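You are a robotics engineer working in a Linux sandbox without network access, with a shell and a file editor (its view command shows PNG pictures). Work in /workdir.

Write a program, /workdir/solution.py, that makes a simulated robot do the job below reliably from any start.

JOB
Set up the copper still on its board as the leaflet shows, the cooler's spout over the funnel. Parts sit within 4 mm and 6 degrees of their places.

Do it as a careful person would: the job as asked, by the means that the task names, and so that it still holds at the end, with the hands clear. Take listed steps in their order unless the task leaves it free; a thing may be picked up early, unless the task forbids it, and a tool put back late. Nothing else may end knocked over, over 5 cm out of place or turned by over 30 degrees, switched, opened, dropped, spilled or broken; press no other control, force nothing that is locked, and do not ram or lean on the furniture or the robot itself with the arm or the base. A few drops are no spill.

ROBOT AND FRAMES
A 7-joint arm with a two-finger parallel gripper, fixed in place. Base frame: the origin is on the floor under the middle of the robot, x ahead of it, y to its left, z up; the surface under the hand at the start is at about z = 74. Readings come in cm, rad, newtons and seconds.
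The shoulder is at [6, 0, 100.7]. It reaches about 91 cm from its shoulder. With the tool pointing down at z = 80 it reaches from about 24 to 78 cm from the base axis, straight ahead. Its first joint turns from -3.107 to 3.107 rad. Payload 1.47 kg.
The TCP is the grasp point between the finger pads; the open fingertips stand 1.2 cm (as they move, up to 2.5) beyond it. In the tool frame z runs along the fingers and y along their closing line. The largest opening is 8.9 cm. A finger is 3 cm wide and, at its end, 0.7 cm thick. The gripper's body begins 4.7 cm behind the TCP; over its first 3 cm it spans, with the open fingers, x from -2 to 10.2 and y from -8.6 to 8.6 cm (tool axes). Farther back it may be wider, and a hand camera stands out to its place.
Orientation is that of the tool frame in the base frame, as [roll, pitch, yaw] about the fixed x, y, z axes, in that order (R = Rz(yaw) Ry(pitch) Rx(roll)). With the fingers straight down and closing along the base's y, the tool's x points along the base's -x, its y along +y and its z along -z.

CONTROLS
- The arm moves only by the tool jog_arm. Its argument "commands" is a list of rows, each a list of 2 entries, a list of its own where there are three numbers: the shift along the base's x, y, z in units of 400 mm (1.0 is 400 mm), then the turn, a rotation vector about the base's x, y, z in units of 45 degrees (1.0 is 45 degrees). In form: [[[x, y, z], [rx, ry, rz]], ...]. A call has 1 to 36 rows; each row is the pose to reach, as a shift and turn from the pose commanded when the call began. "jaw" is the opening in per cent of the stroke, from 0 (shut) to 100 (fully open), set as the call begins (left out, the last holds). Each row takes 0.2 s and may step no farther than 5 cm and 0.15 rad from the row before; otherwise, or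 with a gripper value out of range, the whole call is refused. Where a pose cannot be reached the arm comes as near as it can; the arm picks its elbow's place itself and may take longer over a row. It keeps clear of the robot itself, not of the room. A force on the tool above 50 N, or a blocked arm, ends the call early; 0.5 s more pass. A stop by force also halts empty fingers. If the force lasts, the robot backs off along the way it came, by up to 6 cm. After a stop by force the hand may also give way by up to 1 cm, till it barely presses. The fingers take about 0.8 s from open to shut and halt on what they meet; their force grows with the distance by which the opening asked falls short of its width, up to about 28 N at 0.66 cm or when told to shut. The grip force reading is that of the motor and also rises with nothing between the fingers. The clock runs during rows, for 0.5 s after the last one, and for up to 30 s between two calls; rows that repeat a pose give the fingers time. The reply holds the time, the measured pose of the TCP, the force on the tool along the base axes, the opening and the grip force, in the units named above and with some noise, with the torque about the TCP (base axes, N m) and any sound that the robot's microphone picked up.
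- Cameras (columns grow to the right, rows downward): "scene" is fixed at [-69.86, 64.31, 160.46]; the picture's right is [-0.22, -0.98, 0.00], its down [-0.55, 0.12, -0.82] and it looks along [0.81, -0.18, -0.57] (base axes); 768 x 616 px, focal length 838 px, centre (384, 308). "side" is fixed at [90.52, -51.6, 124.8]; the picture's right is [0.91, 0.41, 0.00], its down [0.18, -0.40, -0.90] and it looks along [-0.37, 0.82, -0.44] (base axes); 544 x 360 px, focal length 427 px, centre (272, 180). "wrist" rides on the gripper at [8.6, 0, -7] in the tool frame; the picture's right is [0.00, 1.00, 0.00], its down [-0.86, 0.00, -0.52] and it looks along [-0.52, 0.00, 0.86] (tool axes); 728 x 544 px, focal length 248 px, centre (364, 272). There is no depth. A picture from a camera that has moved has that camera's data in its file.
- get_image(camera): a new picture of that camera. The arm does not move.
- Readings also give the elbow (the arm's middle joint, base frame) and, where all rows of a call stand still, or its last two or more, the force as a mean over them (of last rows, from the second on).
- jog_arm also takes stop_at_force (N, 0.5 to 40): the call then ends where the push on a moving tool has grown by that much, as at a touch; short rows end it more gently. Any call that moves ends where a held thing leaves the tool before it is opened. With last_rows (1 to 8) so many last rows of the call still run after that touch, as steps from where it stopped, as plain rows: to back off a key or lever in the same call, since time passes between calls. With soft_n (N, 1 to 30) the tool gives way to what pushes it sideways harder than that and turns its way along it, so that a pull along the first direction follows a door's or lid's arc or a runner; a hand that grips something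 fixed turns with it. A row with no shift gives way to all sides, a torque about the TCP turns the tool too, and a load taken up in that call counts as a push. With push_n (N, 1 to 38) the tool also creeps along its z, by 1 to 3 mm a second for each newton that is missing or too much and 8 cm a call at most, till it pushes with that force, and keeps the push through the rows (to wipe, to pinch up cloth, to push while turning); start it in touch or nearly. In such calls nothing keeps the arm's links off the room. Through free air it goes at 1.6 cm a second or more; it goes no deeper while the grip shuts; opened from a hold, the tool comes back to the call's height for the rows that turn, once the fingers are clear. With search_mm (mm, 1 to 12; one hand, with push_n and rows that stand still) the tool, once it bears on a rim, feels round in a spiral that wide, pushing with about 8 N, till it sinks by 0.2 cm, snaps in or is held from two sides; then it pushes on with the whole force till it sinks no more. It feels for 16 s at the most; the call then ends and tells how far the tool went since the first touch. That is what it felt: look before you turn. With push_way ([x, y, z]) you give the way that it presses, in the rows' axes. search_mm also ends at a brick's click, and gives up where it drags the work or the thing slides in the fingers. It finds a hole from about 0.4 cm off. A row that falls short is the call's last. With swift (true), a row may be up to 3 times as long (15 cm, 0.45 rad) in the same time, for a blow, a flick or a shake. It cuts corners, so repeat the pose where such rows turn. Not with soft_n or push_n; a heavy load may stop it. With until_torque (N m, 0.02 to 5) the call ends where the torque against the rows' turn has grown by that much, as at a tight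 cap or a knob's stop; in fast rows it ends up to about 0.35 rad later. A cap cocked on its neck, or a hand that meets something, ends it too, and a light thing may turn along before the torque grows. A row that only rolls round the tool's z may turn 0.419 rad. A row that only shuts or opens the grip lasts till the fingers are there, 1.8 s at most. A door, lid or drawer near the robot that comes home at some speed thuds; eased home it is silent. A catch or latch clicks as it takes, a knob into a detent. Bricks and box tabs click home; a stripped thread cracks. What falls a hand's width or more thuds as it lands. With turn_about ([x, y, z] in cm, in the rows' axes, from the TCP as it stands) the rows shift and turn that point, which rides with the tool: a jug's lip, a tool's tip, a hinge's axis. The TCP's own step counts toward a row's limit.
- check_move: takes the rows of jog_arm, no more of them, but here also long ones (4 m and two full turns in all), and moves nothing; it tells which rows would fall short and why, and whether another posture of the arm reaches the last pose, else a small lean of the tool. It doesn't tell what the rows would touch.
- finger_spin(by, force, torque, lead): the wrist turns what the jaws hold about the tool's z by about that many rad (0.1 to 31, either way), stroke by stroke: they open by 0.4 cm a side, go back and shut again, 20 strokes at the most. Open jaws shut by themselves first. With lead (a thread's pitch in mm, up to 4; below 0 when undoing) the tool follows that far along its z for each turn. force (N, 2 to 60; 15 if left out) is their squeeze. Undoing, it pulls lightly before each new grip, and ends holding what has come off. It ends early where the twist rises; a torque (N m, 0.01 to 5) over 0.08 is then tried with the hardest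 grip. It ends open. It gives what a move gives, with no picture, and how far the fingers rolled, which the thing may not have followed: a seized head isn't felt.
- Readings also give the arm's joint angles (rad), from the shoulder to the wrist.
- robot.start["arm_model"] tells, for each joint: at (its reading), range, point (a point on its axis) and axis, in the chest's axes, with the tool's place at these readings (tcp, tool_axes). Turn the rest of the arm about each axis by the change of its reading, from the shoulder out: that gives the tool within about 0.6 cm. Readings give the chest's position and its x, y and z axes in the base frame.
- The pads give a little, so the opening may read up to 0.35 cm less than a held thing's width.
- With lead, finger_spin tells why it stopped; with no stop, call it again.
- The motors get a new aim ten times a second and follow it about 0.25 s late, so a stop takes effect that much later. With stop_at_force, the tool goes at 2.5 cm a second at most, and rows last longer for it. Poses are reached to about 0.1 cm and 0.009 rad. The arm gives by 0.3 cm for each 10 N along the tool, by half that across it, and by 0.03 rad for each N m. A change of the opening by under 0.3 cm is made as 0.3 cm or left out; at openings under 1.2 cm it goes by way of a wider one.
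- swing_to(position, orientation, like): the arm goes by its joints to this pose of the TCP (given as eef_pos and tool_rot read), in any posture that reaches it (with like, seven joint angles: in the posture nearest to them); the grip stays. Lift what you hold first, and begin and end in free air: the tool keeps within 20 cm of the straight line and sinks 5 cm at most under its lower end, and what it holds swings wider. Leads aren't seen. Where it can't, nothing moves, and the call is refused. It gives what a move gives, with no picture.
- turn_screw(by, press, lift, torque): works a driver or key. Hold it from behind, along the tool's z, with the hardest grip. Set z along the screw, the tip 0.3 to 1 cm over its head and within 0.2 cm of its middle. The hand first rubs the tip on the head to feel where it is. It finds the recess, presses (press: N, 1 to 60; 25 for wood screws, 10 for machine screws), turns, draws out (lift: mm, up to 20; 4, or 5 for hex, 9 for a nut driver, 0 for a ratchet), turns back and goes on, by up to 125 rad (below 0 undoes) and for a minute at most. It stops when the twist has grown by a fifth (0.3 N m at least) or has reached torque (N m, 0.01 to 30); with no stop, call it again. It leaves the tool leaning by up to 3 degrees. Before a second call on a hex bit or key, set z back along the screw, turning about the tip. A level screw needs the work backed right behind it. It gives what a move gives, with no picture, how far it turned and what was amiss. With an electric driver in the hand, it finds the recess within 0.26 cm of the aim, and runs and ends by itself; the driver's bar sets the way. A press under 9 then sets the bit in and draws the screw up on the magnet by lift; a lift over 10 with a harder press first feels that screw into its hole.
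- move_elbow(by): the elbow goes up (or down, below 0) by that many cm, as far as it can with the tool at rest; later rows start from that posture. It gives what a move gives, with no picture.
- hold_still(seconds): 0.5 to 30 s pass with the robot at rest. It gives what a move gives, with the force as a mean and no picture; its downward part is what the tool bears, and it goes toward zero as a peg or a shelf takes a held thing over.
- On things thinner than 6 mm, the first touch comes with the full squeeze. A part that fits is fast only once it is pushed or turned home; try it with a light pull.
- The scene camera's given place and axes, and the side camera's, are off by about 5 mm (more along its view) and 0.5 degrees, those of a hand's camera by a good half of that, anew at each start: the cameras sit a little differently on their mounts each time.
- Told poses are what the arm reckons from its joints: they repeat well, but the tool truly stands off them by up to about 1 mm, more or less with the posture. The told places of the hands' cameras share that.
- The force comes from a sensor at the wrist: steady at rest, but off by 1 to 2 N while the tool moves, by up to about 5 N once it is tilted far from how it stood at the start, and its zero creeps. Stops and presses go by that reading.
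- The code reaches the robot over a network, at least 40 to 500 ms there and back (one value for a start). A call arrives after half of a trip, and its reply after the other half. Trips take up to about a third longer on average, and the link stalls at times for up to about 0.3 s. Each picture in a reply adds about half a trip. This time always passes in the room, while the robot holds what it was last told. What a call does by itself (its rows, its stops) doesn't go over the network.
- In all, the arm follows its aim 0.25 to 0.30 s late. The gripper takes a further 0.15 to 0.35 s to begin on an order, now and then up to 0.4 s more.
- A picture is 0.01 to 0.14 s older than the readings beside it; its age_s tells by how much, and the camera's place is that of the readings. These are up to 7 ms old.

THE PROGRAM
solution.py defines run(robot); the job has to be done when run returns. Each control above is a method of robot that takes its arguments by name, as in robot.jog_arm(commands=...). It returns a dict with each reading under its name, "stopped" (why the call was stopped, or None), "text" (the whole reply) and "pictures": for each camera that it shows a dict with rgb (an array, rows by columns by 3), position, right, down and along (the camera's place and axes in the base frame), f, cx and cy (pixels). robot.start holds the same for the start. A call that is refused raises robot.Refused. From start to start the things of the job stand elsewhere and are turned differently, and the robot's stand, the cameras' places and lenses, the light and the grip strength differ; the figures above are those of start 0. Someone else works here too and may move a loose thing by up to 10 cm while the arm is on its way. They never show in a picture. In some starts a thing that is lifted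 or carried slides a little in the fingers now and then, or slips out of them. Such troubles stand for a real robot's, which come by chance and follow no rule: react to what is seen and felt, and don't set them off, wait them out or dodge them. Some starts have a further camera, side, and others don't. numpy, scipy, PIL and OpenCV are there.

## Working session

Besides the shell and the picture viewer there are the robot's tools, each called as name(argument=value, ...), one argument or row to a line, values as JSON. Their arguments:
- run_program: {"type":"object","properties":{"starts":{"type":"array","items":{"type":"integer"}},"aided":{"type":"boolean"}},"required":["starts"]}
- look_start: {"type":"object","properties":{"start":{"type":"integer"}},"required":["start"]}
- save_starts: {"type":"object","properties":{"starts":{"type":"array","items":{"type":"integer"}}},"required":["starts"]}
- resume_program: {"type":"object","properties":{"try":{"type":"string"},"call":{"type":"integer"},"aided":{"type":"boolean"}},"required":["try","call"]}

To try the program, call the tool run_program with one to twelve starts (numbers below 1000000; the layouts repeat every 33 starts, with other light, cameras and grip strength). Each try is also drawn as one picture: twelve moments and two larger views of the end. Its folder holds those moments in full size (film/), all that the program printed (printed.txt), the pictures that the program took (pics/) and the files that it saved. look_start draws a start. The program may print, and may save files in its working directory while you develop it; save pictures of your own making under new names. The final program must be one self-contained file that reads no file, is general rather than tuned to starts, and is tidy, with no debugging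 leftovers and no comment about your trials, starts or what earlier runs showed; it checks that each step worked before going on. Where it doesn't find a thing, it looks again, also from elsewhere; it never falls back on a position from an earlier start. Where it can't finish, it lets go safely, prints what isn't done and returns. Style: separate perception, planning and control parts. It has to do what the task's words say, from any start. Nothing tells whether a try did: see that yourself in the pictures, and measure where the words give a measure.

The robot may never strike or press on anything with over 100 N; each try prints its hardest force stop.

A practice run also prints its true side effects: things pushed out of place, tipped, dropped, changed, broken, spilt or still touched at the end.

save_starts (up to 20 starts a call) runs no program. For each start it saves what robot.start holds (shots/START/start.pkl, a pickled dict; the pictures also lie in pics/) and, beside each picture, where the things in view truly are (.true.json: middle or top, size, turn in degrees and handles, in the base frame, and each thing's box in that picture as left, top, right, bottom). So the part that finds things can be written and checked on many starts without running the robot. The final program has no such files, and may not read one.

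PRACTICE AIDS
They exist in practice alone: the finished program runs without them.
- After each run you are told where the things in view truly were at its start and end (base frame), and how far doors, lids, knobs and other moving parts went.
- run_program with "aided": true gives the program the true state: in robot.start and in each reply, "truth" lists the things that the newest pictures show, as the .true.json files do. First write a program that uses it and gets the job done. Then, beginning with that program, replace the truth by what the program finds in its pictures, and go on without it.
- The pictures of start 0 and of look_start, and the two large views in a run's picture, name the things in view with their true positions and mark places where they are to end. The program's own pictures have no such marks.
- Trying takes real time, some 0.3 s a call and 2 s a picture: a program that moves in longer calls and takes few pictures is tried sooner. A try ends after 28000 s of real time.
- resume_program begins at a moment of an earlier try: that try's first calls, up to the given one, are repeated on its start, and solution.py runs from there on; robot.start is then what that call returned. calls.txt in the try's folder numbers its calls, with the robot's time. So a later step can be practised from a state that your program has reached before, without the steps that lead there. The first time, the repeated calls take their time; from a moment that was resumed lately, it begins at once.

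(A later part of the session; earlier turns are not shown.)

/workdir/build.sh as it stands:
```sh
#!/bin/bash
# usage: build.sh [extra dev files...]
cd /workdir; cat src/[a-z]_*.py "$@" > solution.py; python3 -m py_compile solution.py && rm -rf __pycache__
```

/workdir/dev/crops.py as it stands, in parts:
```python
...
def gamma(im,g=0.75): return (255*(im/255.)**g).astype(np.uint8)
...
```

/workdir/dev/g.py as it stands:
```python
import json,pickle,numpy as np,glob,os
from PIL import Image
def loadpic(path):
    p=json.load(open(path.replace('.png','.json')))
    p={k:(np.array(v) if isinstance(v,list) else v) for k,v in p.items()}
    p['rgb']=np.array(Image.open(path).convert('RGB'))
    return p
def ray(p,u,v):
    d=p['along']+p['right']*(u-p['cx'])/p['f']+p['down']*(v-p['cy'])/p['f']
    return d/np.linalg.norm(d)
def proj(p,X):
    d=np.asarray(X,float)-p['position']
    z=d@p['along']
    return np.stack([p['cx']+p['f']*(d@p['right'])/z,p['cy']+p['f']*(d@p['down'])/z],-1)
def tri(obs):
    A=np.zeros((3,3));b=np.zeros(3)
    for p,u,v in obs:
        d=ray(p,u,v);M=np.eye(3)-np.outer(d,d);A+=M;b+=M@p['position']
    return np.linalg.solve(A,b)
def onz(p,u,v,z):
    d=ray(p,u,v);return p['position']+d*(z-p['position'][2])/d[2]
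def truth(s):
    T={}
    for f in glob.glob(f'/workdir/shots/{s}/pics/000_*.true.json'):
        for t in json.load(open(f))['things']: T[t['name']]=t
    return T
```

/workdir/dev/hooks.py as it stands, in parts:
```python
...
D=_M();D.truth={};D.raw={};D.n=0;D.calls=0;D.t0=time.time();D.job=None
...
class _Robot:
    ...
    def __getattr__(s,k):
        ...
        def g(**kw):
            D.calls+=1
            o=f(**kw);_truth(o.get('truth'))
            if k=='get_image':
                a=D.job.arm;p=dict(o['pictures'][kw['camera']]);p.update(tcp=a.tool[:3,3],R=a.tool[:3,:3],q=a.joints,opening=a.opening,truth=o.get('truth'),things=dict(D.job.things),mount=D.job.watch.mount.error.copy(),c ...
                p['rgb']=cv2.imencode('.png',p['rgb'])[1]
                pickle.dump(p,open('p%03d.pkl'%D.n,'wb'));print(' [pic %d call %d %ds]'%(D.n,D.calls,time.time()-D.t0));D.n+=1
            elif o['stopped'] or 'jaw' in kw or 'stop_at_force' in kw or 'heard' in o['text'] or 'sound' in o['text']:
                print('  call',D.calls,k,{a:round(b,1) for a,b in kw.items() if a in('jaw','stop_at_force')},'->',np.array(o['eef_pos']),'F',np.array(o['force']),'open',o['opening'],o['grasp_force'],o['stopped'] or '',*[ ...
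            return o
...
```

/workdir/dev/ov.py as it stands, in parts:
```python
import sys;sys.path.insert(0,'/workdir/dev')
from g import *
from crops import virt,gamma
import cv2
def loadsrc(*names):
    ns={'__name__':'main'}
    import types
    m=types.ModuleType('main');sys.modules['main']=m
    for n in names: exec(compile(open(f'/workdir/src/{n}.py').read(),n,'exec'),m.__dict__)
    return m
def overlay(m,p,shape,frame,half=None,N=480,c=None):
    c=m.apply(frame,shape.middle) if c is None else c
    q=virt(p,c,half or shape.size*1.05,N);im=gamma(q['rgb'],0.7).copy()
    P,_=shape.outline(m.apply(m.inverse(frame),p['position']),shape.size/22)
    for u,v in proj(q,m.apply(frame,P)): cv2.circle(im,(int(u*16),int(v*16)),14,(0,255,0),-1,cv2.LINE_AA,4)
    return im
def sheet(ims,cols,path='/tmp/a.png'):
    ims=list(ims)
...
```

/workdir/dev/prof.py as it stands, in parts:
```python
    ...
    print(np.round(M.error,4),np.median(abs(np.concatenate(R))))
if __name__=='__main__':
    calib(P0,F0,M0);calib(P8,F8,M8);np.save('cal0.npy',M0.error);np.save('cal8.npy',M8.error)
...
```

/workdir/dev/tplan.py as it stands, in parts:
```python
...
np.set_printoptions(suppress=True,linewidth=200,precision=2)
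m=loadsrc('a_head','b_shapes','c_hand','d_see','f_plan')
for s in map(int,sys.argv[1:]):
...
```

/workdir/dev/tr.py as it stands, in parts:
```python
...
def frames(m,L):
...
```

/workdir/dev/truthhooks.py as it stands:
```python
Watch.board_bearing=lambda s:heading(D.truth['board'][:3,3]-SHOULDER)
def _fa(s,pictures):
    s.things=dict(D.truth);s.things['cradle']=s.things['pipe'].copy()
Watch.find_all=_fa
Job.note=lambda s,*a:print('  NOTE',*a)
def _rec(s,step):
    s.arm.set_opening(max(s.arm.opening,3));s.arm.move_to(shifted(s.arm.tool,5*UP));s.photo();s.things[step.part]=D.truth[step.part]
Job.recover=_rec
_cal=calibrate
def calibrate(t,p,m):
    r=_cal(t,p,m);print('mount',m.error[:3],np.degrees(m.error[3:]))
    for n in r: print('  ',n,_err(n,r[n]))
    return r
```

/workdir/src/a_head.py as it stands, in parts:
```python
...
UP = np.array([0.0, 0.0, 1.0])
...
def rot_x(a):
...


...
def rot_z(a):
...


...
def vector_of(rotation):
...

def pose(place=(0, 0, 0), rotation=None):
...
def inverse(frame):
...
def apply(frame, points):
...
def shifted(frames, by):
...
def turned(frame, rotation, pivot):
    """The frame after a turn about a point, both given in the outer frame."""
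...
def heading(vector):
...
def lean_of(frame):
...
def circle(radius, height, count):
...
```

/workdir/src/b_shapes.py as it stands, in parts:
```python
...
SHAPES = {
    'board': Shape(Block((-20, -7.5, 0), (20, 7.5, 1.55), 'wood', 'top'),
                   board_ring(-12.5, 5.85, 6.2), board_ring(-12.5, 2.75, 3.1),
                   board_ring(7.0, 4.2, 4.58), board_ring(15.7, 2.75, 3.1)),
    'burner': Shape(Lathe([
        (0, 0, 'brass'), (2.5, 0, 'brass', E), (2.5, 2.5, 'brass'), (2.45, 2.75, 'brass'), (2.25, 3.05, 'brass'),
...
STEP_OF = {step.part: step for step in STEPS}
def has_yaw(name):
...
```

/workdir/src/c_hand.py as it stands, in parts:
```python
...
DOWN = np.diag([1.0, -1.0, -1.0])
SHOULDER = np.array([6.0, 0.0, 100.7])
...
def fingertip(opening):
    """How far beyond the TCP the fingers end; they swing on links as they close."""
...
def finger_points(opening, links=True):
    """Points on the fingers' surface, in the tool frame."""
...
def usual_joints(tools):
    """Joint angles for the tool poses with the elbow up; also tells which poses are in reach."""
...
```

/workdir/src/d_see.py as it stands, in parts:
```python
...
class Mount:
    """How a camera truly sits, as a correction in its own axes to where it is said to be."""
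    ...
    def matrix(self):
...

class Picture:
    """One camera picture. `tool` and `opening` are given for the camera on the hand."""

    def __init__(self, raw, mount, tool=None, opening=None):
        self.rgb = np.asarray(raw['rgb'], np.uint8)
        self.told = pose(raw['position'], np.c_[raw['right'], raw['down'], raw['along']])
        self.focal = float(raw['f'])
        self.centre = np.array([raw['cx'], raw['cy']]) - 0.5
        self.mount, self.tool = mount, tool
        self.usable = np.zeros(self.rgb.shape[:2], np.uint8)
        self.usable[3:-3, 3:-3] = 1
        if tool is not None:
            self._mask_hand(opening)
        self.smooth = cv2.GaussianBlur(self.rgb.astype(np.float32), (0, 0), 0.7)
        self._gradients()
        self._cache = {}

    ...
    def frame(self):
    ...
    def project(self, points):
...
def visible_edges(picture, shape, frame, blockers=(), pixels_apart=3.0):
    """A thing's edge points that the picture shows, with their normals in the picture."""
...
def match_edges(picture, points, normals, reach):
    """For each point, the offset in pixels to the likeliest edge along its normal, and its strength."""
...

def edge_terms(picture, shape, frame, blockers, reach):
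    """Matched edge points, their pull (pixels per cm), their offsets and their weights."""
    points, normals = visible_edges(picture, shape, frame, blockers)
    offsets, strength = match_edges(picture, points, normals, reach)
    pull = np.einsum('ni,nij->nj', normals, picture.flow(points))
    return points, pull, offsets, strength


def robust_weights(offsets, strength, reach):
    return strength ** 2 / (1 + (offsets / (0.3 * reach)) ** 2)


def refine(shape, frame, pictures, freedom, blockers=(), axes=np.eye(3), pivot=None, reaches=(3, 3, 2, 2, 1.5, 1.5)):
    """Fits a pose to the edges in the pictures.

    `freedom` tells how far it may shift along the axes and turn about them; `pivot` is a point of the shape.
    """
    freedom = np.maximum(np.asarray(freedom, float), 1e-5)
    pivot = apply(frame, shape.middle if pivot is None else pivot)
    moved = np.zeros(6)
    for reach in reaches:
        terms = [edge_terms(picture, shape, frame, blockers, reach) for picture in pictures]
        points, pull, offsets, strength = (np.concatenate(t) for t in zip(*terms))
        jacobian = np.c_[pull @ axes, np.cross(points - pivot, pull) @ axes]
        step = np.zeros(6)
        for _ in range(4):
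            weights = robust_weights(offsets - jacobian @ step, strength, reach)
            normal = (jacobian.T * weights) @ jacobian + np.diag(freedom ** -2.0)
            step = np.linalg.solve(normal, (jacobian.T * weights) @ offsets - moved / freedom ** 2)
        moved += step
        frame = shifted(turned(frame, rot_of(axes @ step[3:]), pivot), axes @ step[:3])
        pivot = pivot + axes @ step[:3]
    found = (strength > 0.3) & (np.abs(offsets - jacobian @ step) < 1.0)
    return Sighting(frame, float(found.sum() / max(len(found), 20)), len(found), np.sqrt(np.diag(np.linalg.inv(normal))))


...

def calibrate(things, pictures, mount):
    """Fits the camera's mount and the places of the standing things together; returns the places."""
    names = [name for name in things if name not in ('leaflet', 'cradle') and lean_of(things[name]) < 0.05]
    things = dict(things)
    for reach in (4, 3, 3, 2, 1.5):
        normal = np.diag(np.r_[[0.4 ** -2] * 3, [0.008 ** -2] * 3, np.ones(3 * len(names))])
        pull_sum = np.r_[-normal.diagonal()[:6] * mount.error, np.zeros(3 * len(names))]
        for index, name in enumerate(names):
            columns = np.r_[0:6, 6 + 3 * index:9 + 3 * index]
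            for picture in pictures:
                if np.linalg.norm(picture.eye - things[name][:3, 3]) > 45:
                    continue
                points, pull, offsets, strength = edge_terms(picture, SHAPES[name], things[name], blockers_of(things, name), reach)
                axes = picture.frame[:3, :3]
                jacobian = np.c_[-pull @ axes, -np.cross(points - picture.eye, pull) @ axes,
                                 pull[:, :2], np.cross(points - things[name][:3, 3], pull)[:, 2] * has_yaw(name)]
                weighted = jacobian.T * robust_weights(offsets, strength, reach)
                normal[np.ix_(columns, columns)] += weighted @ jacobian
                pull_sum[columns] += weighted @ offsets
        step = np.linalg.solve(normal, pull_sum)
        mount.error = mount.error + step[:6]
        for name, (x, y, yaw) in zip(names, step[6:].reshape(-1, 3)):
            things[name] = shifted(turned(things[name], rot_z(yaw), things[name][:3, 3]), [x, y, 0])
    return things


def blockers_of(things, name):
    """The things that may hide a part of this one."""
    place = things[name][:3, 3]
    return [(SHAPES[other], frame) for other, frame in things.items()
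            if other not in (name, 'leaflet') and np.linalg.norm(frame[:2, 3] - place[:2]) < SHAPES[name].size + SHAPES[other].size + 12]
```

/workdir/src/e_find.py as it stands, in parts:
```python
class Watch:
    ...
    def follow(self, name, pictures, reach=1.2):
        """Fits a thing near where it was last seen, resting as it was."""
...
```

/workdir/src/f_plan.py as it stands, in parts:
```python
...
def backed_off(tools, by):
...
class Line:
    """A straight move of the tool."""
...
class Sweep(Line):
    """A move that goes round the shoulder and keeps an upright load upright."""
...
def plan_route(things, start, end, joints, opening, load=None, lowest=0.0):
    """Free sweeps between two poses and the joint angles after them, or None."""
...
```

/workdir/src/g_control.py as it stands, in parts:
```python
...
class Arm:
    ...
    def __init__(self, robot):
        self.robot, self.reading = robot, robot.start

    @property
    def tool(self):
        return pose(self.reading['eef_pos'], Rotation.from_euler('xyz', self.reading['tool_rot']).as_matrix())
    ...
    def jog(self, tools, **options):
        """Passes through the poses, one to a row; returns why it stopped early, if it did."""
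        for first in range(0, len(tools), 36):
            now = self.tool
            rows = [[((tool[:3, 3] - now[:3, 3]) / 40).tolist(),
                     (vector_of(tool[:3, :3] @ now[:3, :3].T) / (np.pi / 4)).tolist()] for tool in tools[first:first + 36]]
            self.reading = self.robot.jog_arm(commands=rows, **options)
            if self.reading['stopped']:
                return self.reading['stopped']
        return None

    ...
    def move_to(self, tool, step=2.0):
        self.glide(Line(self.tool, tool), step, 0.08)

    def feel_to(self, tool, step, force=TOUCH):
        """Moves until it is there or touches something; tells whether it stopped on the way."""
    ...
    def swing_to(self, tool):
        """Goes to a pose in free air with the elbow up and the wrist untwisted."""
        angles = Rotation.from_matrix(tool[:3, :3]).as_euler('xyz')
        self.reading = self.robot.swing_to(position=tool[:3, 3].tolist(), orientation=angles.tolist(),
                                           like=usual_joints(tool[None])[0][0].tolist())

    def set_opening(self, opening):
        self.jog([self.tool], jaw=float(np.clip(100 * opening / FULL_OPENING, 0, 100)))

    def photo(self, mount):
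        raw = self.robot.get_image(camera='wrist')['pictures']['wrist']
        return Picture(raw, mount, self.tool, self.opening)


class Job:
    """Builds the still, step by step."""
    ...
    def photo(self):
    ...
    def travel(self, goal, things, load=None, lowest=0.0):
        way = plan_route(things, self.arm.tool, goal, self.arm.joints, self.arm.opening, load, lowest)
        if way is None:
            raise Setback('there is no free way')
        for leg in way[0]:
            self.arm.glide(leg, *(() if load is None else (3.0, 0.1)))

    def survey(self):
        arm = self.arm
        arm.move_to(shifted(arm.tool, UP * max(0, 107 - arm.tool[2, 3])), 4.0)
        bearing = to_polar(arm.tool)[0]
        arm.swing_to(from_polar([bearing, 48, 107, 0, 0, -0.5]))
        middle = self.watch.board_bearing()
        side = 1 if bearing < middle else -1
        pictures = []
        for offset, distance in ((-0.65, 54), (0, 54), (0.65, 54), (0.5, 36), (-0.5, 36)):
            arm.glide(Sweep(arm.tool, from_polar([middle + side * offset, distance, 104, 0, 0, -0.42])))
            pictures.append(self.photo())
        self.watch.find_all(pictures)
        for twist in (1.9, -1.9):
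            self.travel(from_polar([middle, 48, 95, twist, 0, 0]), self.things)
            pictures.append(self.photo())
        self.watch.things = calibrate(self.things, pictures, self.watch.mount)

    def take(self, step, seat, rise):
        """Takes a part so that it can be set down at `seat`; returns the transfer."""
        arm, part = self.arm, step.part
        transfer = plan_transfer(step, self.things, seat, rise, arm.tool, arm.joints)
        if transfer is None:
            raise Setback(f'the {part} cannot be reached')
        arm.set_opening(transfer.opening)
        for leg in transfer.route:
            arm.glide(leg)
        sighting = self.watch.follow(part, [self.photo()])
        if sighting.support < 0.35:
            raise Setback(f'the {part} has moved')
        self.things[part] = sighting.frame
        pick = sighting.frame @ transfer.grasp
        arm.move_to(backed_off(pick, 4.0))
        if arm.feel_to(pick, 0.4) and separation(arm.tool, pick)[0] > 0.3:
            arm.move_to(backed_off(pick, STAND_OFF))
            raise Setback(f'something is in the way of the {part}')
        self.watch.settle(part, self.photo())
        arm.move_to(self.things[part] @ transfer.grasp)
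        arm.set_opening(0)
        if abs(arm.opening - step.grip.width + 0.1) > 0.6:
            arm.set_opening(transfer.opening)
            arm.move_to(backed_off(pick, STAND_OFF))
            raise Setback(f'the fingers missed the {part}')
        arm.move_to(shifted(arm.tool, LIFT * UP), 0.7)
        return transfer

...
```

View /workdir/runs/008_start5/film.png

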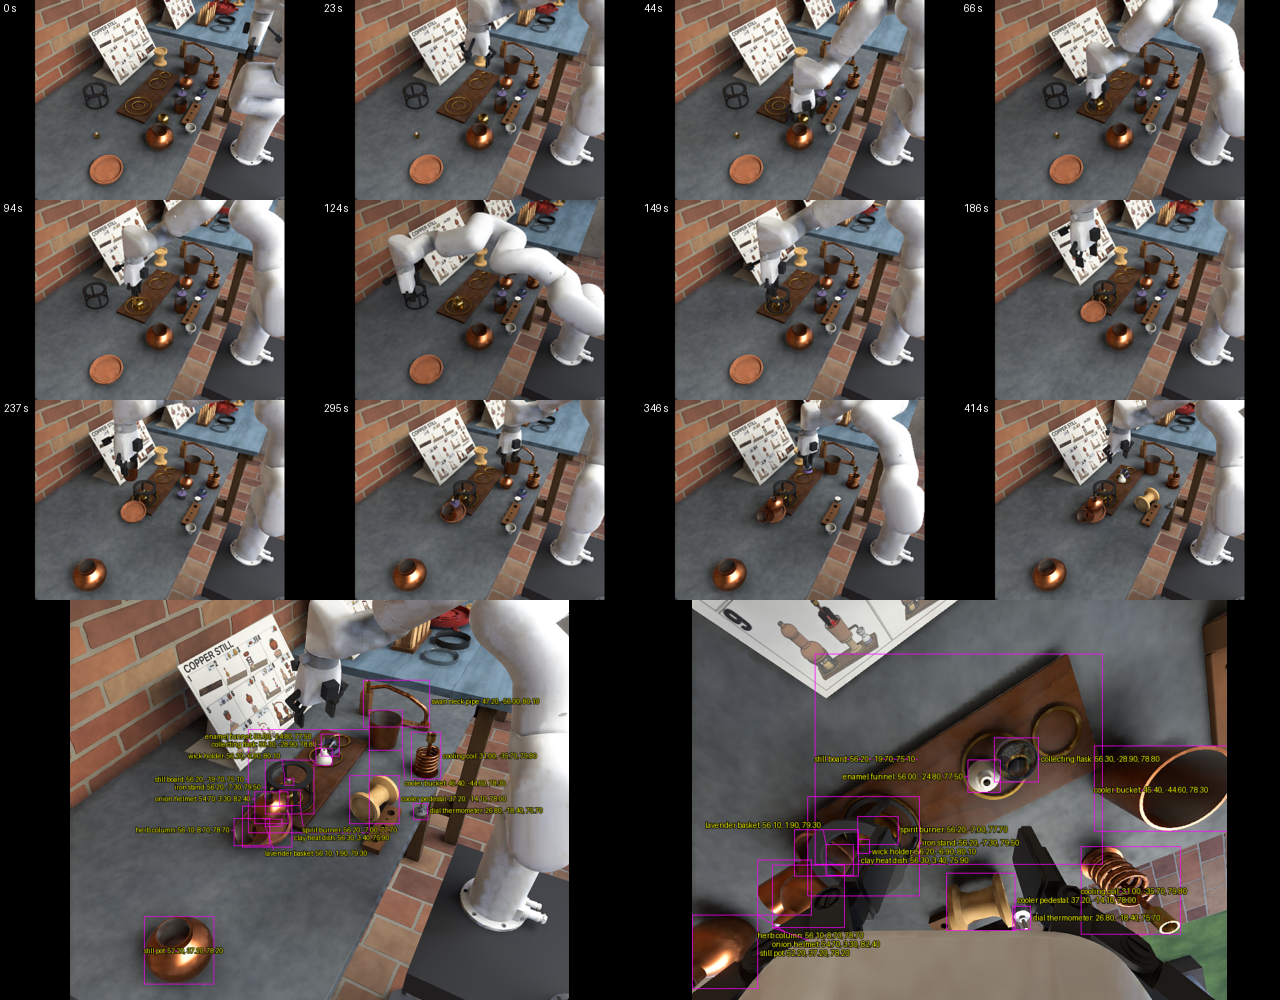

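```bash
cd /workdir && cat > dev/show.py <<'E'
"usage: show.py RUN pic[:name[:half]] ...  (name -> zoom + overlay of believed pose)"
import sys;sys.path.insert(0,'/workdir/dev')
from ov import *
import tr
m=loadsrc('a_head','b_shapes','c_hand','d_see','e_find')
def load(run,k):
    run=run if '/' in run else glob.glob(f'/workdir/runs/{run}*')[0]
    p=pickle.load(open(f'{run}/p{k:03d}.pkl','rb'));p['rgb']=cv2.imdecode(p['rgb'],1);return p
def picture(p,err=None):
    mt=m.Mount();mt.error=p['mount'] if err is None else err
    return m.Picture(p,mt,m.pose(p['tcp'],p['R']) if p['rgb'].shape[0]==544 else None,p['opening'])
def zoom(P,name,fr,half=None,N=420,others=()):
    sh=m.SHAPES[name];c=m.apply(fr,sh.middle);uv=P.project(c[None])[0]
    h=(half or sh.size*1.15)*P.focal/((c-P.eye)@P.frame[:3,2]);s=N/2/h
    A=np.array([[s,0,N/2-s*uv[0]],[0,s,N/2-s*uv[1]]])
    im=gamma(cv2.warpAffine(P.rgb,A,(N,N),flags=cv2.INTER_CUBIC),.7).copy()
    pts,nr=m.visible_edges(P,sh,fr,others);off,st=m.match_edges(P,pts,nr,2)
    for (u,v),o,t in zip(P.project(pts)@A[:,:2].T+A[:,2],off,st): cv2.circle(im,(int(u*16),int(v*16)),17,(0,255,0) if t>.3 and abs(o)<1 else (255,0,255),-1,cv2.LINE_AA,4)
    return im
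if __name__=='__main__':
    ims=[]
    for a in sys.argv[2:]:
        a=a.split(':');p=load(sys.argv[1],int(a[0]));P=picture(p)
        if len(a)==1: im=np.zeros((420,420,3),np.uint8);im[:314]=gamma(cv2.resize(P.rgb,(420,314),interpolation=cv2.INTER_AREA),.8)
        else:
            n=a[1].rstrip('!')
            if a[1].endswith('!'): fr=m.shifted(tr.frames(m,p['truth'])[n],[0,0,0])
            else:
                try: fr=load(sys.argv[1],int(a[0])+1)['things'][n]
                except FileNotFoundError: fr=p['things'][n]
            im=zoom(P,n,fr,float(a[2]) if len(a)>2 else None)
        cv2.putText(im,':'.join(a),(4,412),0,.5,(255,255,0));ims.append(im)
    sheet(ims,min(4,len(ims)))
E
python3 dev/show.py 008 7:burner 8:burner 9:burner 10:burner 14:wick 15:wick 22:dish 23 19:stand 27:pot 28:pot 12:burner
```

```text
(no output)
```

View /tmp/a.png

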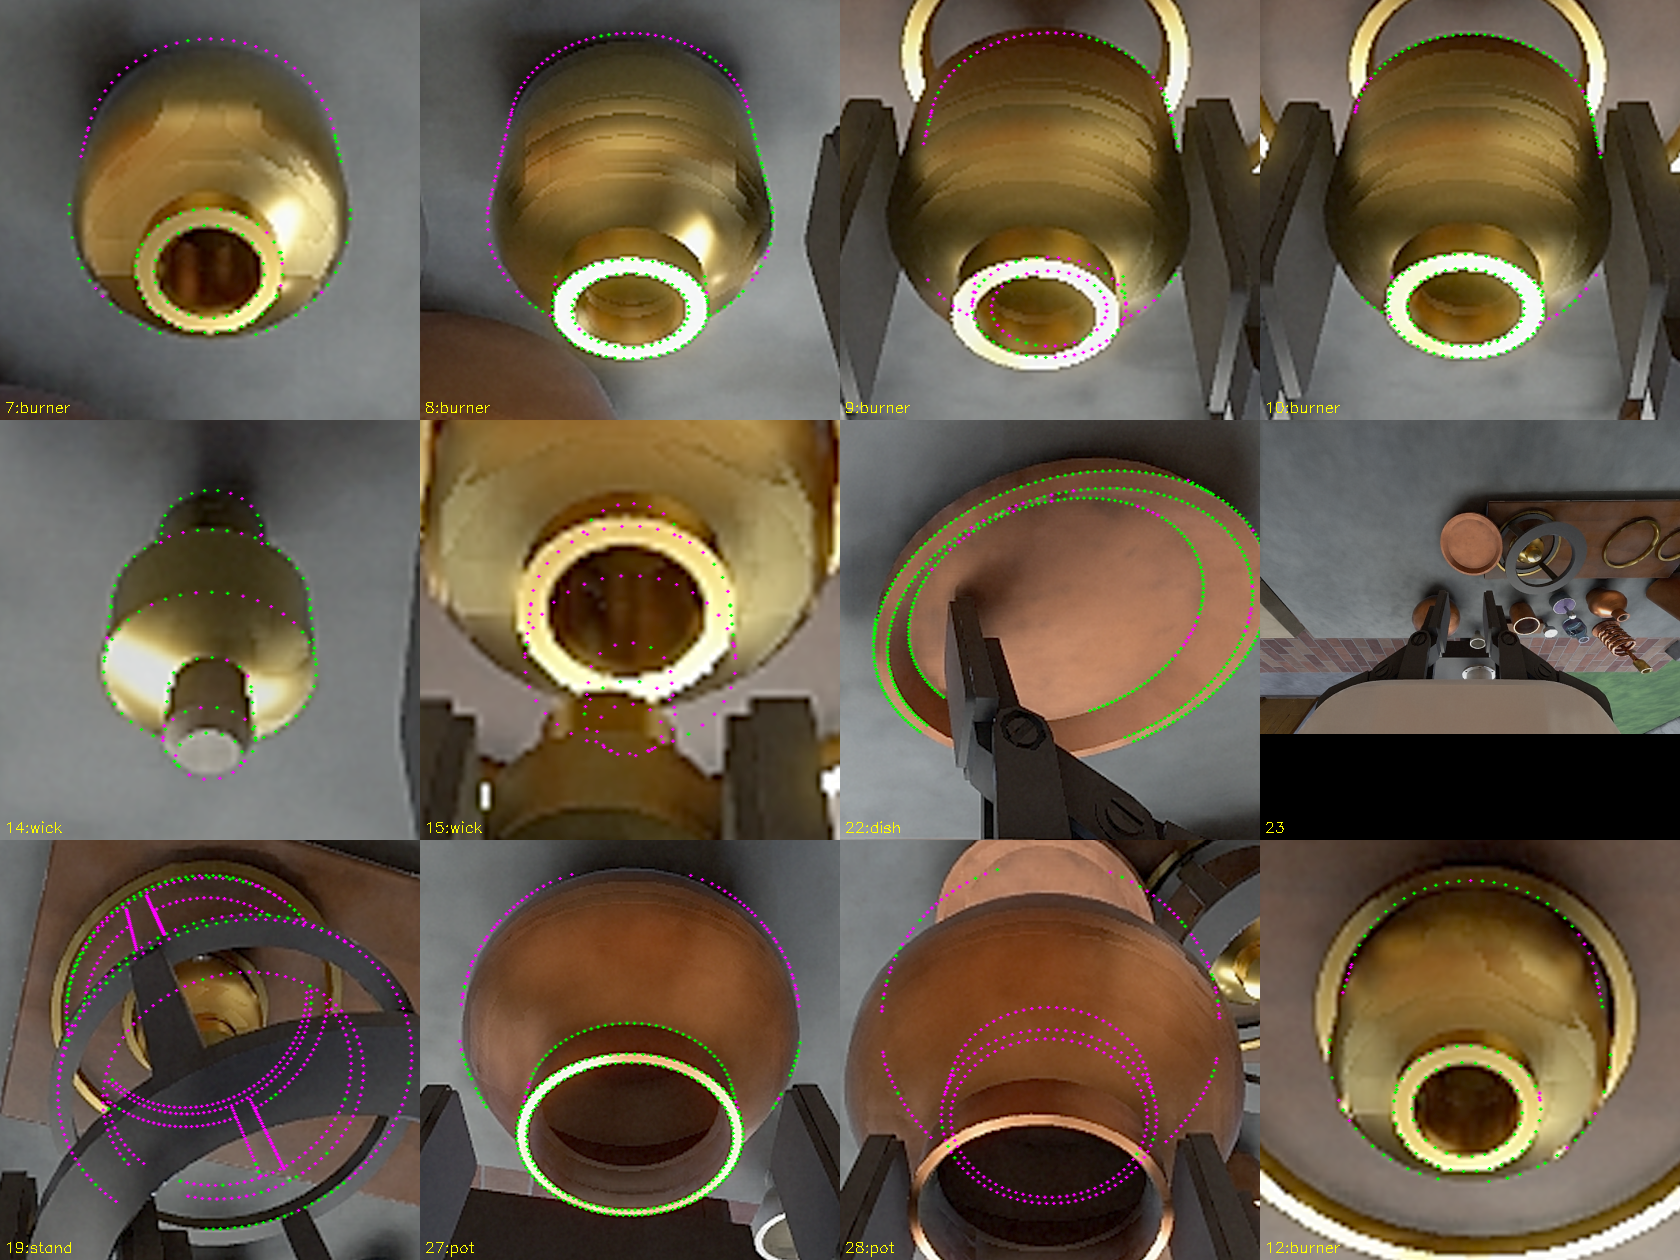

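```bash
cd /workdir && cat > /tmp/t.py <<'E'
import sys,time;sys.path.insert(0,'/workdir/dev')
from show import *
np.set_printoptions(suppress=True,linewidth=200,precision=3)
R=[load('008',k) for k in range(28)]
for k in (0,5,7,8,9,14,22): 
    P=picture(R[k]);M=m.inverse(P.tool)@P.told;print(k,M[:3,3],M[:3,2],M[:3,0])
mt=m.Mount()
def pics(ks):
    L=[picture(R[k]) for k in ks]
    for p in L: p.mount=mt
    return L
T=tr.frames(m,pickle.load(open(glob.glob('runs/008*/start.pkl')[0],'rb'))['truth'])
for ks in (range(7),range(9),(5,6,7,8)):
  L=pics(ks);mt.error=np.zeros(6);F=dict(T)
  for i in range(4):
    t=time.time();F=m.calibrate(F,L,mt);print(mt.error[:3],np.degrees(mt.error[3:]),F['burner'][:3,3]-T['burner'][:3,3],time.time()-t)
E
OMP_NUM_THREADS=1 python3 /tmp/t.py
```

```text
0 [ 8.642 -0.018 -6.901] [-0.518 -0.     0.856] [-0.001  1.    -0.   ]
5 [ 8.569  0.111 -6.905] [-0.517 -0.002  0.856] [-0.002  1.     0.001]
7 [ 8.704 -0.037 -6.887] [-0.518  0.     0.855] [-0.001  1.    -0.001]
8 [ 8.719 -0.065 -6.928] [-0.518 -0.001  0.855] [-0.002  1.    -0.   ]
9 [ 8.711  0.027 -6.94 ] [-0.518 -0.     0.855] [-0.001  1.    -0.   ]
14 [ 8.707  0.078 -6.896] [-0.52  -0.001  0.854] [-0.003  1.    -0.   ]
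22 [ 8.662  0.063 -6.925] [-0.517 -0.001  0.856] [-0.001  1.     0.   ]
[ 0.064  0.039 -0.308] [-0.031  0.132  0.059] [0.01 0.11 0.  ] 1.735013723373413
[ 0.106  0.126 -0.411] [0.099 0.152 0.155] [0.05  0.089 0.   ] 1.7193739414215088
[ 0.379  0.244 -0.458] [ 0.313 -0.206  0.142] [0.06  0.019 0.   ] 1.7428820133209229
[ 0.397  0.238 -0.456] [ 0.301 -0.227  0.134] [0.068 0.019 0.   ] 1.8237524032592773
[ 0.084  0.054 -0.227] [ 0.006  0.083 -0.062] [-0.047  0.051  0.   ] 3.5054006576538086
[ 0.211  0.151 -0.339] [ 0.134 -0.047 -0.026] [-0.066  0.063  0.   ] 3.524082660675049
[ 0.308  0.196 -0.377] [ 0.233 -0.112  0.028] [-0.088  0.033  0.   ] 3.751131772994995
[ 0.412  0.247 -0.398] [ 0.342 -0.248  0.094] [0.058 0.007 0.   ] 3.62276291847229
[ 0.152 -0.014 -0.239] [-0.234  0.027 -0.415] [-0.094 -0.01   0.   ] 3.1073997020721436
[ 0.201  0.085 -0.346] [-0.125 -0.075 -0.143] [-0.083  0.085  0.   ] 3.1487679481506348
[ 0.236  0.129 -0.393] [-0.065 -0.137  0.052] [-0.082  0.149  0.   ] 3.9348413944244385
[ 0.262  0.157 -0.438] [-0.036 -0.084 -0.021] [-0.119  0.191  0.   ] 3.6312592029571533
```

```bash
cd /workdir && python3 - <<'E'
s=open('src/d_see.py').read()
a=s.index('def calibrate(');b=s.index('def blockers_of')
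s=s[:a]+'''def calibrate(things, pictures, mount, reaches=(6, 5, 4, 3, 2, 1.5)):
    """Fits the camera's mount and the places of the standing things together; returns the places."""
    names = [name for name in things if name not in ('leaflet', 'cradle') and lean_of(things[name]) < 0.05]
    things = dict(things)
    stiffness = np.r_[[0.4 ** -2] * 3, [0.008 ** -2] * 3, np.ones(3 * len(names))]
    for reach in reaches:
        rows, offsets, strength = [], [], []
        for index, name in enumerate(names):
            frame = things[name]
            for picture in pictures:
                if np.linalg.norm(picture.eye - frame[:3, 3]) < 45:
                    points, pull, offset, clear = edge_terms(picture, SHAPES[name], frame, blockers_of(things, name), reach, 4.0)
                    axes, row = picture.frame[:3, :3], np.zeros((len(points), len(stiffness)))
                    row[:, :6] = np.c_[-pull @ axes, -np.cross(points - picture.eye, pull) @ axes]
                    row[:, 6 + 3 * index:9 + 3 * index] = np.c_[pull[:, :2], np.cross(points - frame[:3, 3], pull)[:, 2] * has_yaw(name)]
                    rows.append(row)
                    offsets.append(offset)
                    strength.append(clear)
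        moved = np.r_[mount.error, np.zeros(3 * len(names))]
        step = robust_step(np.vstack(rows), np.concatenate(offsets), np.concatenate(strength), reach, stiffness, moved, 8)[0]
        mount.error = mount.error + step[:6]
        for name, (x, y, yaw) in zip(names, step[6:].reshape(-1, 3)):
            things[name] = shifted(turned(things[name], rot_z(yaw), things[name][:3, 3]), [x, y, 0])
    return things


'''+s[b:]
s=s.replace('''def edge_terms(picture, shape, frame, blockers, reach):''','''def edge_terms(picture, shape, frame, blockers, reach, pixels_apart=3.0):''')
s=s.replace('''    points, normals = visible_edges(picture, shape, frame, blockers)
    offsets''','''    points, normals = visible_edges(picture, shape, frame, blockers, pixels_apart)
    offsets''')
s=s.replace('''def robust_weights(offsets, strength, reach):
    return strength ** 2 / (1 + (offsets / (0.3 * reach)) ** 2)
''','''def robust_step(jacobian, offsets, strength, reach, stiffness, moved, rounds):
    """The change that best explains the offsets, with little heed to stray ones; and its normal matrix."""
    step = np.zeros(len(stiffness))
    for _ in range(rounds):
        weighted = jacobian.T * (strength ** 2 / (1 + ((offsets - jacobian @ step) / (0.3 * reach)) ** 2))
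        normal = weighted @ jacobian + np.diag(stiffness)
        step = np.linalg.solve(normal, weighted @ offsets - stiffness * moved)
    return step, normal
''')
s=s.replace('''        step = np.zeros(6)
        for _ in range(4):
            weights = robust_weights(offsets - jacobian @ step, strength, reach)
            normal = (jacobian.T * weights) @ jacobian + np.diag(freedom ** -2.0)
            step = np.linalg.solve(normal, (jacobian.T * weights) @ offsets - moved / freedom ** 2)
''','''        step, normal = robust_step(jacobian, offsets, strength, reach, freedom ** -2.0, moved, 6)
''').replace("reaches=(3, 3, 2, 2, 1.5, 1.5)","reaches=(4, 3, 2, 1.5)")
open('src/d_see.py','w').write(s)
E
sed -i 's/for i in range(4)/for i in range(2)/' /tmp/t.py; OMP_NUM_THREADS=1 python3 /tmp/t.py | tail -6
python3 - <<'E'
s=open('/workdir/src/g_control.py').read()
s=s.replace('''        self.robot, self.reading = robot, robot.start
''','''        self.robot, self.reading = robot, robot.start
        self.aim = self.tool
        self.camera_to_tool = inverse(camera_pose(robot.start['pictures']['wrist'])) @ self.tool
''')
s=s.replace('''            now = self.tool
            rows = [[((tool[:3, 3] - now[:3, 3]) / 40).tolist(),
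                     (vector_of(tool[:3, :3] @ now[:3, :3].T) / (np.pi / 4)).tolist()] for tool in tools[first:first + 36]]
            self.reading = self.robot.jog_arm(commands=rows, **options)
''','''            batch = tools[first:first + 36]
            rows = [[((tool[:3, 3] - self.aim[:3, 3]) / 40).tolist(),
                     (vector_of(tool[:3, :3] @ self.aim[:3, :3].T) / (np.pi / 4)).tolist()] for tool in batch]
            self.reading = self.robot.jog_arm(commands=rows, **options)
            self.aim = self.tool if self.reading['stopped'] else batch[-1]
''')
s=s.replace("Line(self.tool, tool)","Line(self.aim, tool)").replace("self.jog([self.tool], jaw","self.jog([self.aim], jaw")
s=s.replace('''like=usual_joints(tool[None])[0][0].tolist())
''','''like=usual_joints(tool[None])[0][0].tolist())
        self.aim = self.tool
''')
s=s.replace("return Picture(raw, mount, self.tool, self.opening)","return Picture(raw, mount, camera_pose(raw) @ self.camera_to_tool, self.opening)")
s=s.replace("plan_route(things, self.arm.tool,","plan_route(things, self.arm.aim,").replace("rise, arm.tool, arm.joints","rise, arm.aim, arm.joints").replace("Sweep(arm.tool","Sweep(arm.aim")
open('/workdir/src/g_control.py','w').write(s)
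s=open('/workdir/src/d_see.py').read()
s=s.replace('''class Picture:''','''def camera_pose(raw):
    return pose(raw['position'], Rotation.from_matrix(np.c_[raw['right'], raw['down'], raw['along']]).as_matrix())


class Picture:''').replace("self.told = pose(raw['position'], np.c_[raw['right'], raw['down'], raw['along']])","self.told = camera_pose(raw)")
open('/workdir/src/d_see.py','w').write(s)
s=open('/workdir/dev/hooks.py').read()
s=s.replace("p.update(tcp=a.tool[:3,3],R=a.tool[:3,:3],","tl=camera_pose(p)@a.camera_to_tool;p.update(tcp=tl[:3,3],R=tl[:3,:3],")
s=s.replace("print(' [pic %d call %d %ds]'%(D.n,D.calls,time.time()-D.t0))","print(' [pic %d call %d %ds]'%(D.n,D.calls,time.time()-D.t0),'aim off',tl[:3,3]-a.aim[:3,3],np.degrees(vector_of(tl[:3,:3]@a.aim[:3,:3].T)),'settle',tl[:3,3]-a.tool[:3,3])")
open('/workdir/dev/hooks.py','w').write(s)
E
cat > dev/x_dish.py <<'E'
def run(robot):
    j=D.job=Job(_Robot(robot));a=j.arm;j.survey();st=STEP_OF['dish']
    def rep(tag):
        print(tag,a.tool[:3,3]-a.aim[:3,3],np.degrees(vector_of(a.tool[:3,:3]@a.aim[:3,:3].T)))
    for lean,tipz,rr in ((20,1.13,4.60),(28,1.13,4.62),(12,1.13,4.58),('in',1.13,0)):
        c=j.things['dish'][:3,3];az=heading(c-SHOULDER)
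        F=pose(c,rot_z(az))
        if lean=='in':
            w=6.6;G=pose((0,0,tipz+fingertip(7.65)),DOWN)
        else:
            R=rot_x(-np.radians(lean))@DOWN
            w=2.0
            # inner pad tip (tool +y side is part -y) 0.35 inside of contact
            inner=np.array([0,rr,tipz])+R[:,1]*0.3*1+UP*0.0
            G=pose(inner-R@[0,w/2,fingertip(w)],R)
        print('LEAN',lean,G[:3,3],G[:3,2],'lowest',apply(G,finger_points(w))[:,2].min())
        a.set_opening(w)
        j.travel(backed_off(F@G,7),j.things,lowest=91);rep('route')
        s=j.watch.follow('dish',[j.photo()]);j.things['dish']=s.frame;F=pose(s.frame[:3,3],rot_z(az))
        a.jog([a.aim]*3);rep('held')
        a.move_to(backed_off(F@G,2));rep('near');a.feel_to(F@G,0.15,3);rep('there')
        a.set_opening(0 if lean!='in' else 8.88);rep('shut')
        home=a.aim
        try:
            a.move_to(shifted(home,4*UP),0.7);p=j.photo()
            t=D.raw['dish'];print('LIFTED',t['centre'],t['tilt'],a.opening,a.reading['force'],a.reading['wrist_torque'])
            a.move_to(shifted(home,[0,-6,4]),3);a.move_to(shifted(home,[0,0,4]),3);a.jog([a.aim]*15);p=j.photo()
            t=D.raw['dish'];print('SHAKEN',t['centre'],t['tilt'],a.opening)
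        except Setback as e: print(e)
        a.feel_to(home,0.3)
        a.set_opening(w);a.move_to(backed_off(a.aim,7));j.photo();j.things['dish']=shifted(D.truth['dish'],[0,0,j.things['dish'][2,3]-D.truth['dish'][2,3]])
E
./build.sh dev/hooks.py dev/truthhooks.py dev/x_dish.py
```

```text
[ 0.401  0.228 -0.445] [ 0.281 -0.23   0.135] [0.082 0.009 0.   ] 2.27225399017334
[ 0.398  0.232 -0.446] [ 0.288 -0.226  0.138] [0.08 0.01 0.  ] 2.2723536491394043
[ 0.435  0.259 -0.391] [ 0.372 -0.282  0.103] [ 0.077 -0.013  0.   ] 4.57911491394043
[ 0.436  0.261 -0.392] [ 0.372 -0.283  0.109] [ 0.077 -0.013  0.   ] 4.464083671569824
[ 0.429  0.244 -0.398] [ 0.318 -0.281  0.076] [ 0.08  -0.012  0.   ] 3.672433376312256
[ 0.433  0.255 -0.39 ] [ 0.358 -0.29   0.132] [ 0.083 -0.011  0.   ] 4.162723541259766
```

run_program(
  starts=[5],
  aided=true,
)

```text
start 5: the program ran to its end; ended at 152 s after 91 calls; force stops 0; side effects: none; picture: runs/009_start5/film.png
truly, at the start (base frame, cm): still board middle [56.5, -14.0, 75.1], turned -90.0 degrees; spirit burner middle [42.4, 0.5, 76.1], turned 107.0 degrees; wick holder middle [62.2, 21.6, 75.7], turned -101.0 degrees; iron stand middle [77.1, 3.6, 77.9], turned 104.0 degrees; clay heat dish middle [49.3, 32.2, 75.0], turned -85.0 degrees; still pot middle [38.6, 11.4, 78.2], turned -3.0 degrees; herb column middle [38.6, -9.5, 76.9], turned -87.0 degrees; lavender basket middle [41.7, -18.9, 77.0], turned -179.0 degrees; onion helmet middle [43.1, -27.7, 77.7], turned 176.0 degrees; collecting flask middle [33.4, -24.9, 76.8], turned 85.0 degrees; enamel funnel middle [29.3, 1.2, 75.9], turned 97.0 degrees; cooler pedestal middle [65.7, -41.9, 78.6], turned -68.0 degrees; cooler bucket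 middle [45.6, -44.3, 78.3], turned -97.0 degrees; cooling coil middle [31.0, -35.7, 79.8], turned -109.0 degrees; swan neck pipe middle [47.2, -56.0, 80.1], turned 180.0 degrees; dial thermometer middle [33.1, -17.8, 75.7], turned -96.0 degrees
truly, at the end (base frame, cm): still board middle [56.5, -14.0, 75.1], turned -90.0 degrees; spirit burner middle [42.4, 0.5, 76.1], turned 107.0 degrees; wick holder middle [62.2, 21.6, 75.7], turned -101.0 degrees; iron stand middle [77.1, 3.6, 77.9], turned 104.0 degrees; clay heat dish middle [49.3, 32.6, 75.0], turned -84.0 degrees; still pot middle [38.6, 11.4, 78.2], turned -3.0 degrees; herb column middle [38.6, -9.5, 76.9], turned -87.0 degrees; lavender basket middle [41.7, -18.9, 77.0], turned -179.0 degrees; onion helmet middle [43.1, -27.7, 77.7], turned 176.0 degrees; collecting flask middle [33.4, -24.9, 76.8], turned 85.0 degrees; enamel funnel middle [29.3, 1.2, 75.9], turned 97.0 degrees; cooler pedestal middle [65.7, -41.9, 78.6], turned -68.0 degrees; cooler bucket middle [45.6, -44.3, 78.3], turned -97.0 degrees; cooling coil middle [31.0, -35.7, 79.8], turned -109.0 degrees; swan neck pipe middle [47.2, -56.0, 80.1], turned 180.0 degrees; dial thermometer middle [33.1, -17.8, 75.7], turned -96.0 degrees
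.01 0.   0.04] [ 0.15  0.26 -0.03]
  call 61 jog_arm {'stop_at_force': 3} -> [45.79 37.15 77.52] F [ 0.1 -0.1 -0.1] open 1.96 0.1 
there [-0.   -0.03  0.05] [ 0.22  0.17 -0.03]
  call 62 jog_arm {'jaw': 0.0} -> [45.79 37.17 77.53] F [0.3 0.  0. ] open 1.0 27.9 
shut [-0.   -0.01  0.06] [0.22 0.17 0.09]
 [pic 16 call 64 155s] aim off [0.2  0.03 0.06] [ 0.28  0.45 -0.04] settle [ 0.16 -0.01  0.02]
LIFTED [49.2, 32.8, 77.8] 12 0.93 [0.1, 0.1, -1.6] [0.04, 0.07, 0.0]
 [pic 17 call 68 167s] aim off [0.17 0.02 0.08] [ 0.27  0.45 -0.02] settle [ 0.17 -0.02  0.03]
SHAKEN [49.2, 32.8, 77.8] 12 0.93
  call 69 jog_arm {'stop_at_force': 4.0} -> [45.84 37.19 77.73] F [-0.1 -0.1  0.4] open 0.89 28.0 stopped in row 14: the force on the tool changed by as much as was asked; the commanded pose now lies on the row's line, as far along as the tool got
  call 70 jog_arm {'jaw': 22.5} -> [45.85 37.19 77.73] F [ 0.   0.  -0.1] open 2.0 0.1 
 [pic 18 call 72 177s] aim off [0.06 0.02 0.02] [-0.09  0.11 -0.07] settle [0.14 0.01 0.01]
LEAN in [0.   0.   2.79] [ 0.  0. -1.] lowest 0.8389848700718447
  call 73 jog_arm {'jaw': 74.3} -> [44.92 38.32 84.57] F [ 0.1  0.1 -0.2] open 6.59 0.0 
route [-0.03  0.   -0.05] [0.16 0.12 0.04]
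 [pic 19 call 77 184s] aim off [ 0.12 -0.   -0.03] [ 0.05  0.21 -0.  ] settle [ 0.15 -0.    0.02]
  follow dish sup 0.95 n 450 moved [ 0.11 -0.07  0.01] 0.0deg doubt [0.01 0.01 0.01] err [ 0.11 -0.07  0.06] lean 0.0/0
held [-0.04  0.   -0.04] [0.23 0.03 0.04]
near [-0.06  0.01 -0.02] [0.16 0.12 0.04]
  call 80 jog_arm {'stop_at_force': 3} -> [49.34 32.56 76.96] F [0.  0.1 0.4] open 6.59 0.3 stopped in row 14: the force on the tool changed by as much as was asked; the commanded pose now lies on the row's line, as far along as the tool got
there [0. 0. 0.] [0. 0. 0.]
  call 81 jog_arm {'jaw': 100.0} -> [49.33 32.56 76.98] F [-0.1 -0.1  0.5] open 8.84 0.0 
shut [-0.01  0.    0.02] [0. 0. 0.]
 [pic 20 call 83 196s] aim off [ 0.19 -0.03 -0.01] [-0.02  0.13 -0.08] settle [ 0.14 -0.02 -0.  ]
LIFTED [49.3, 32.6, 75.0] 0 8.88 [-0.1, -0.2, -0.2] [0.03, 0.0, 0.0]
 [pic 21 call 87 203s] aim off [ 0.12 -0.05  0.02] [-0.03  0.12 -0.07] settle [ 0.12 -0.01  0.01]
SHAKEN [49.3, 32.6, 75.0] 0 8.88
  call 88 jog_arm {'stop_at_force': 4.0} -> [49.38 32.56 77.04] F [-0.6 -0.4  2.4] open 8.88 0.2 
  call 89 jog_arm {'jaw': 74.3} -> [49.36 32.57 76.98] F [0.4 0.1 0.5] open 6.59 0.4 
 [pic 22 call 91 211s] aim off [ 0.14 -0.01  0.04] [-0.02  0.06 -0.06] settle [ 0.15 -0.01  0.01]
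```

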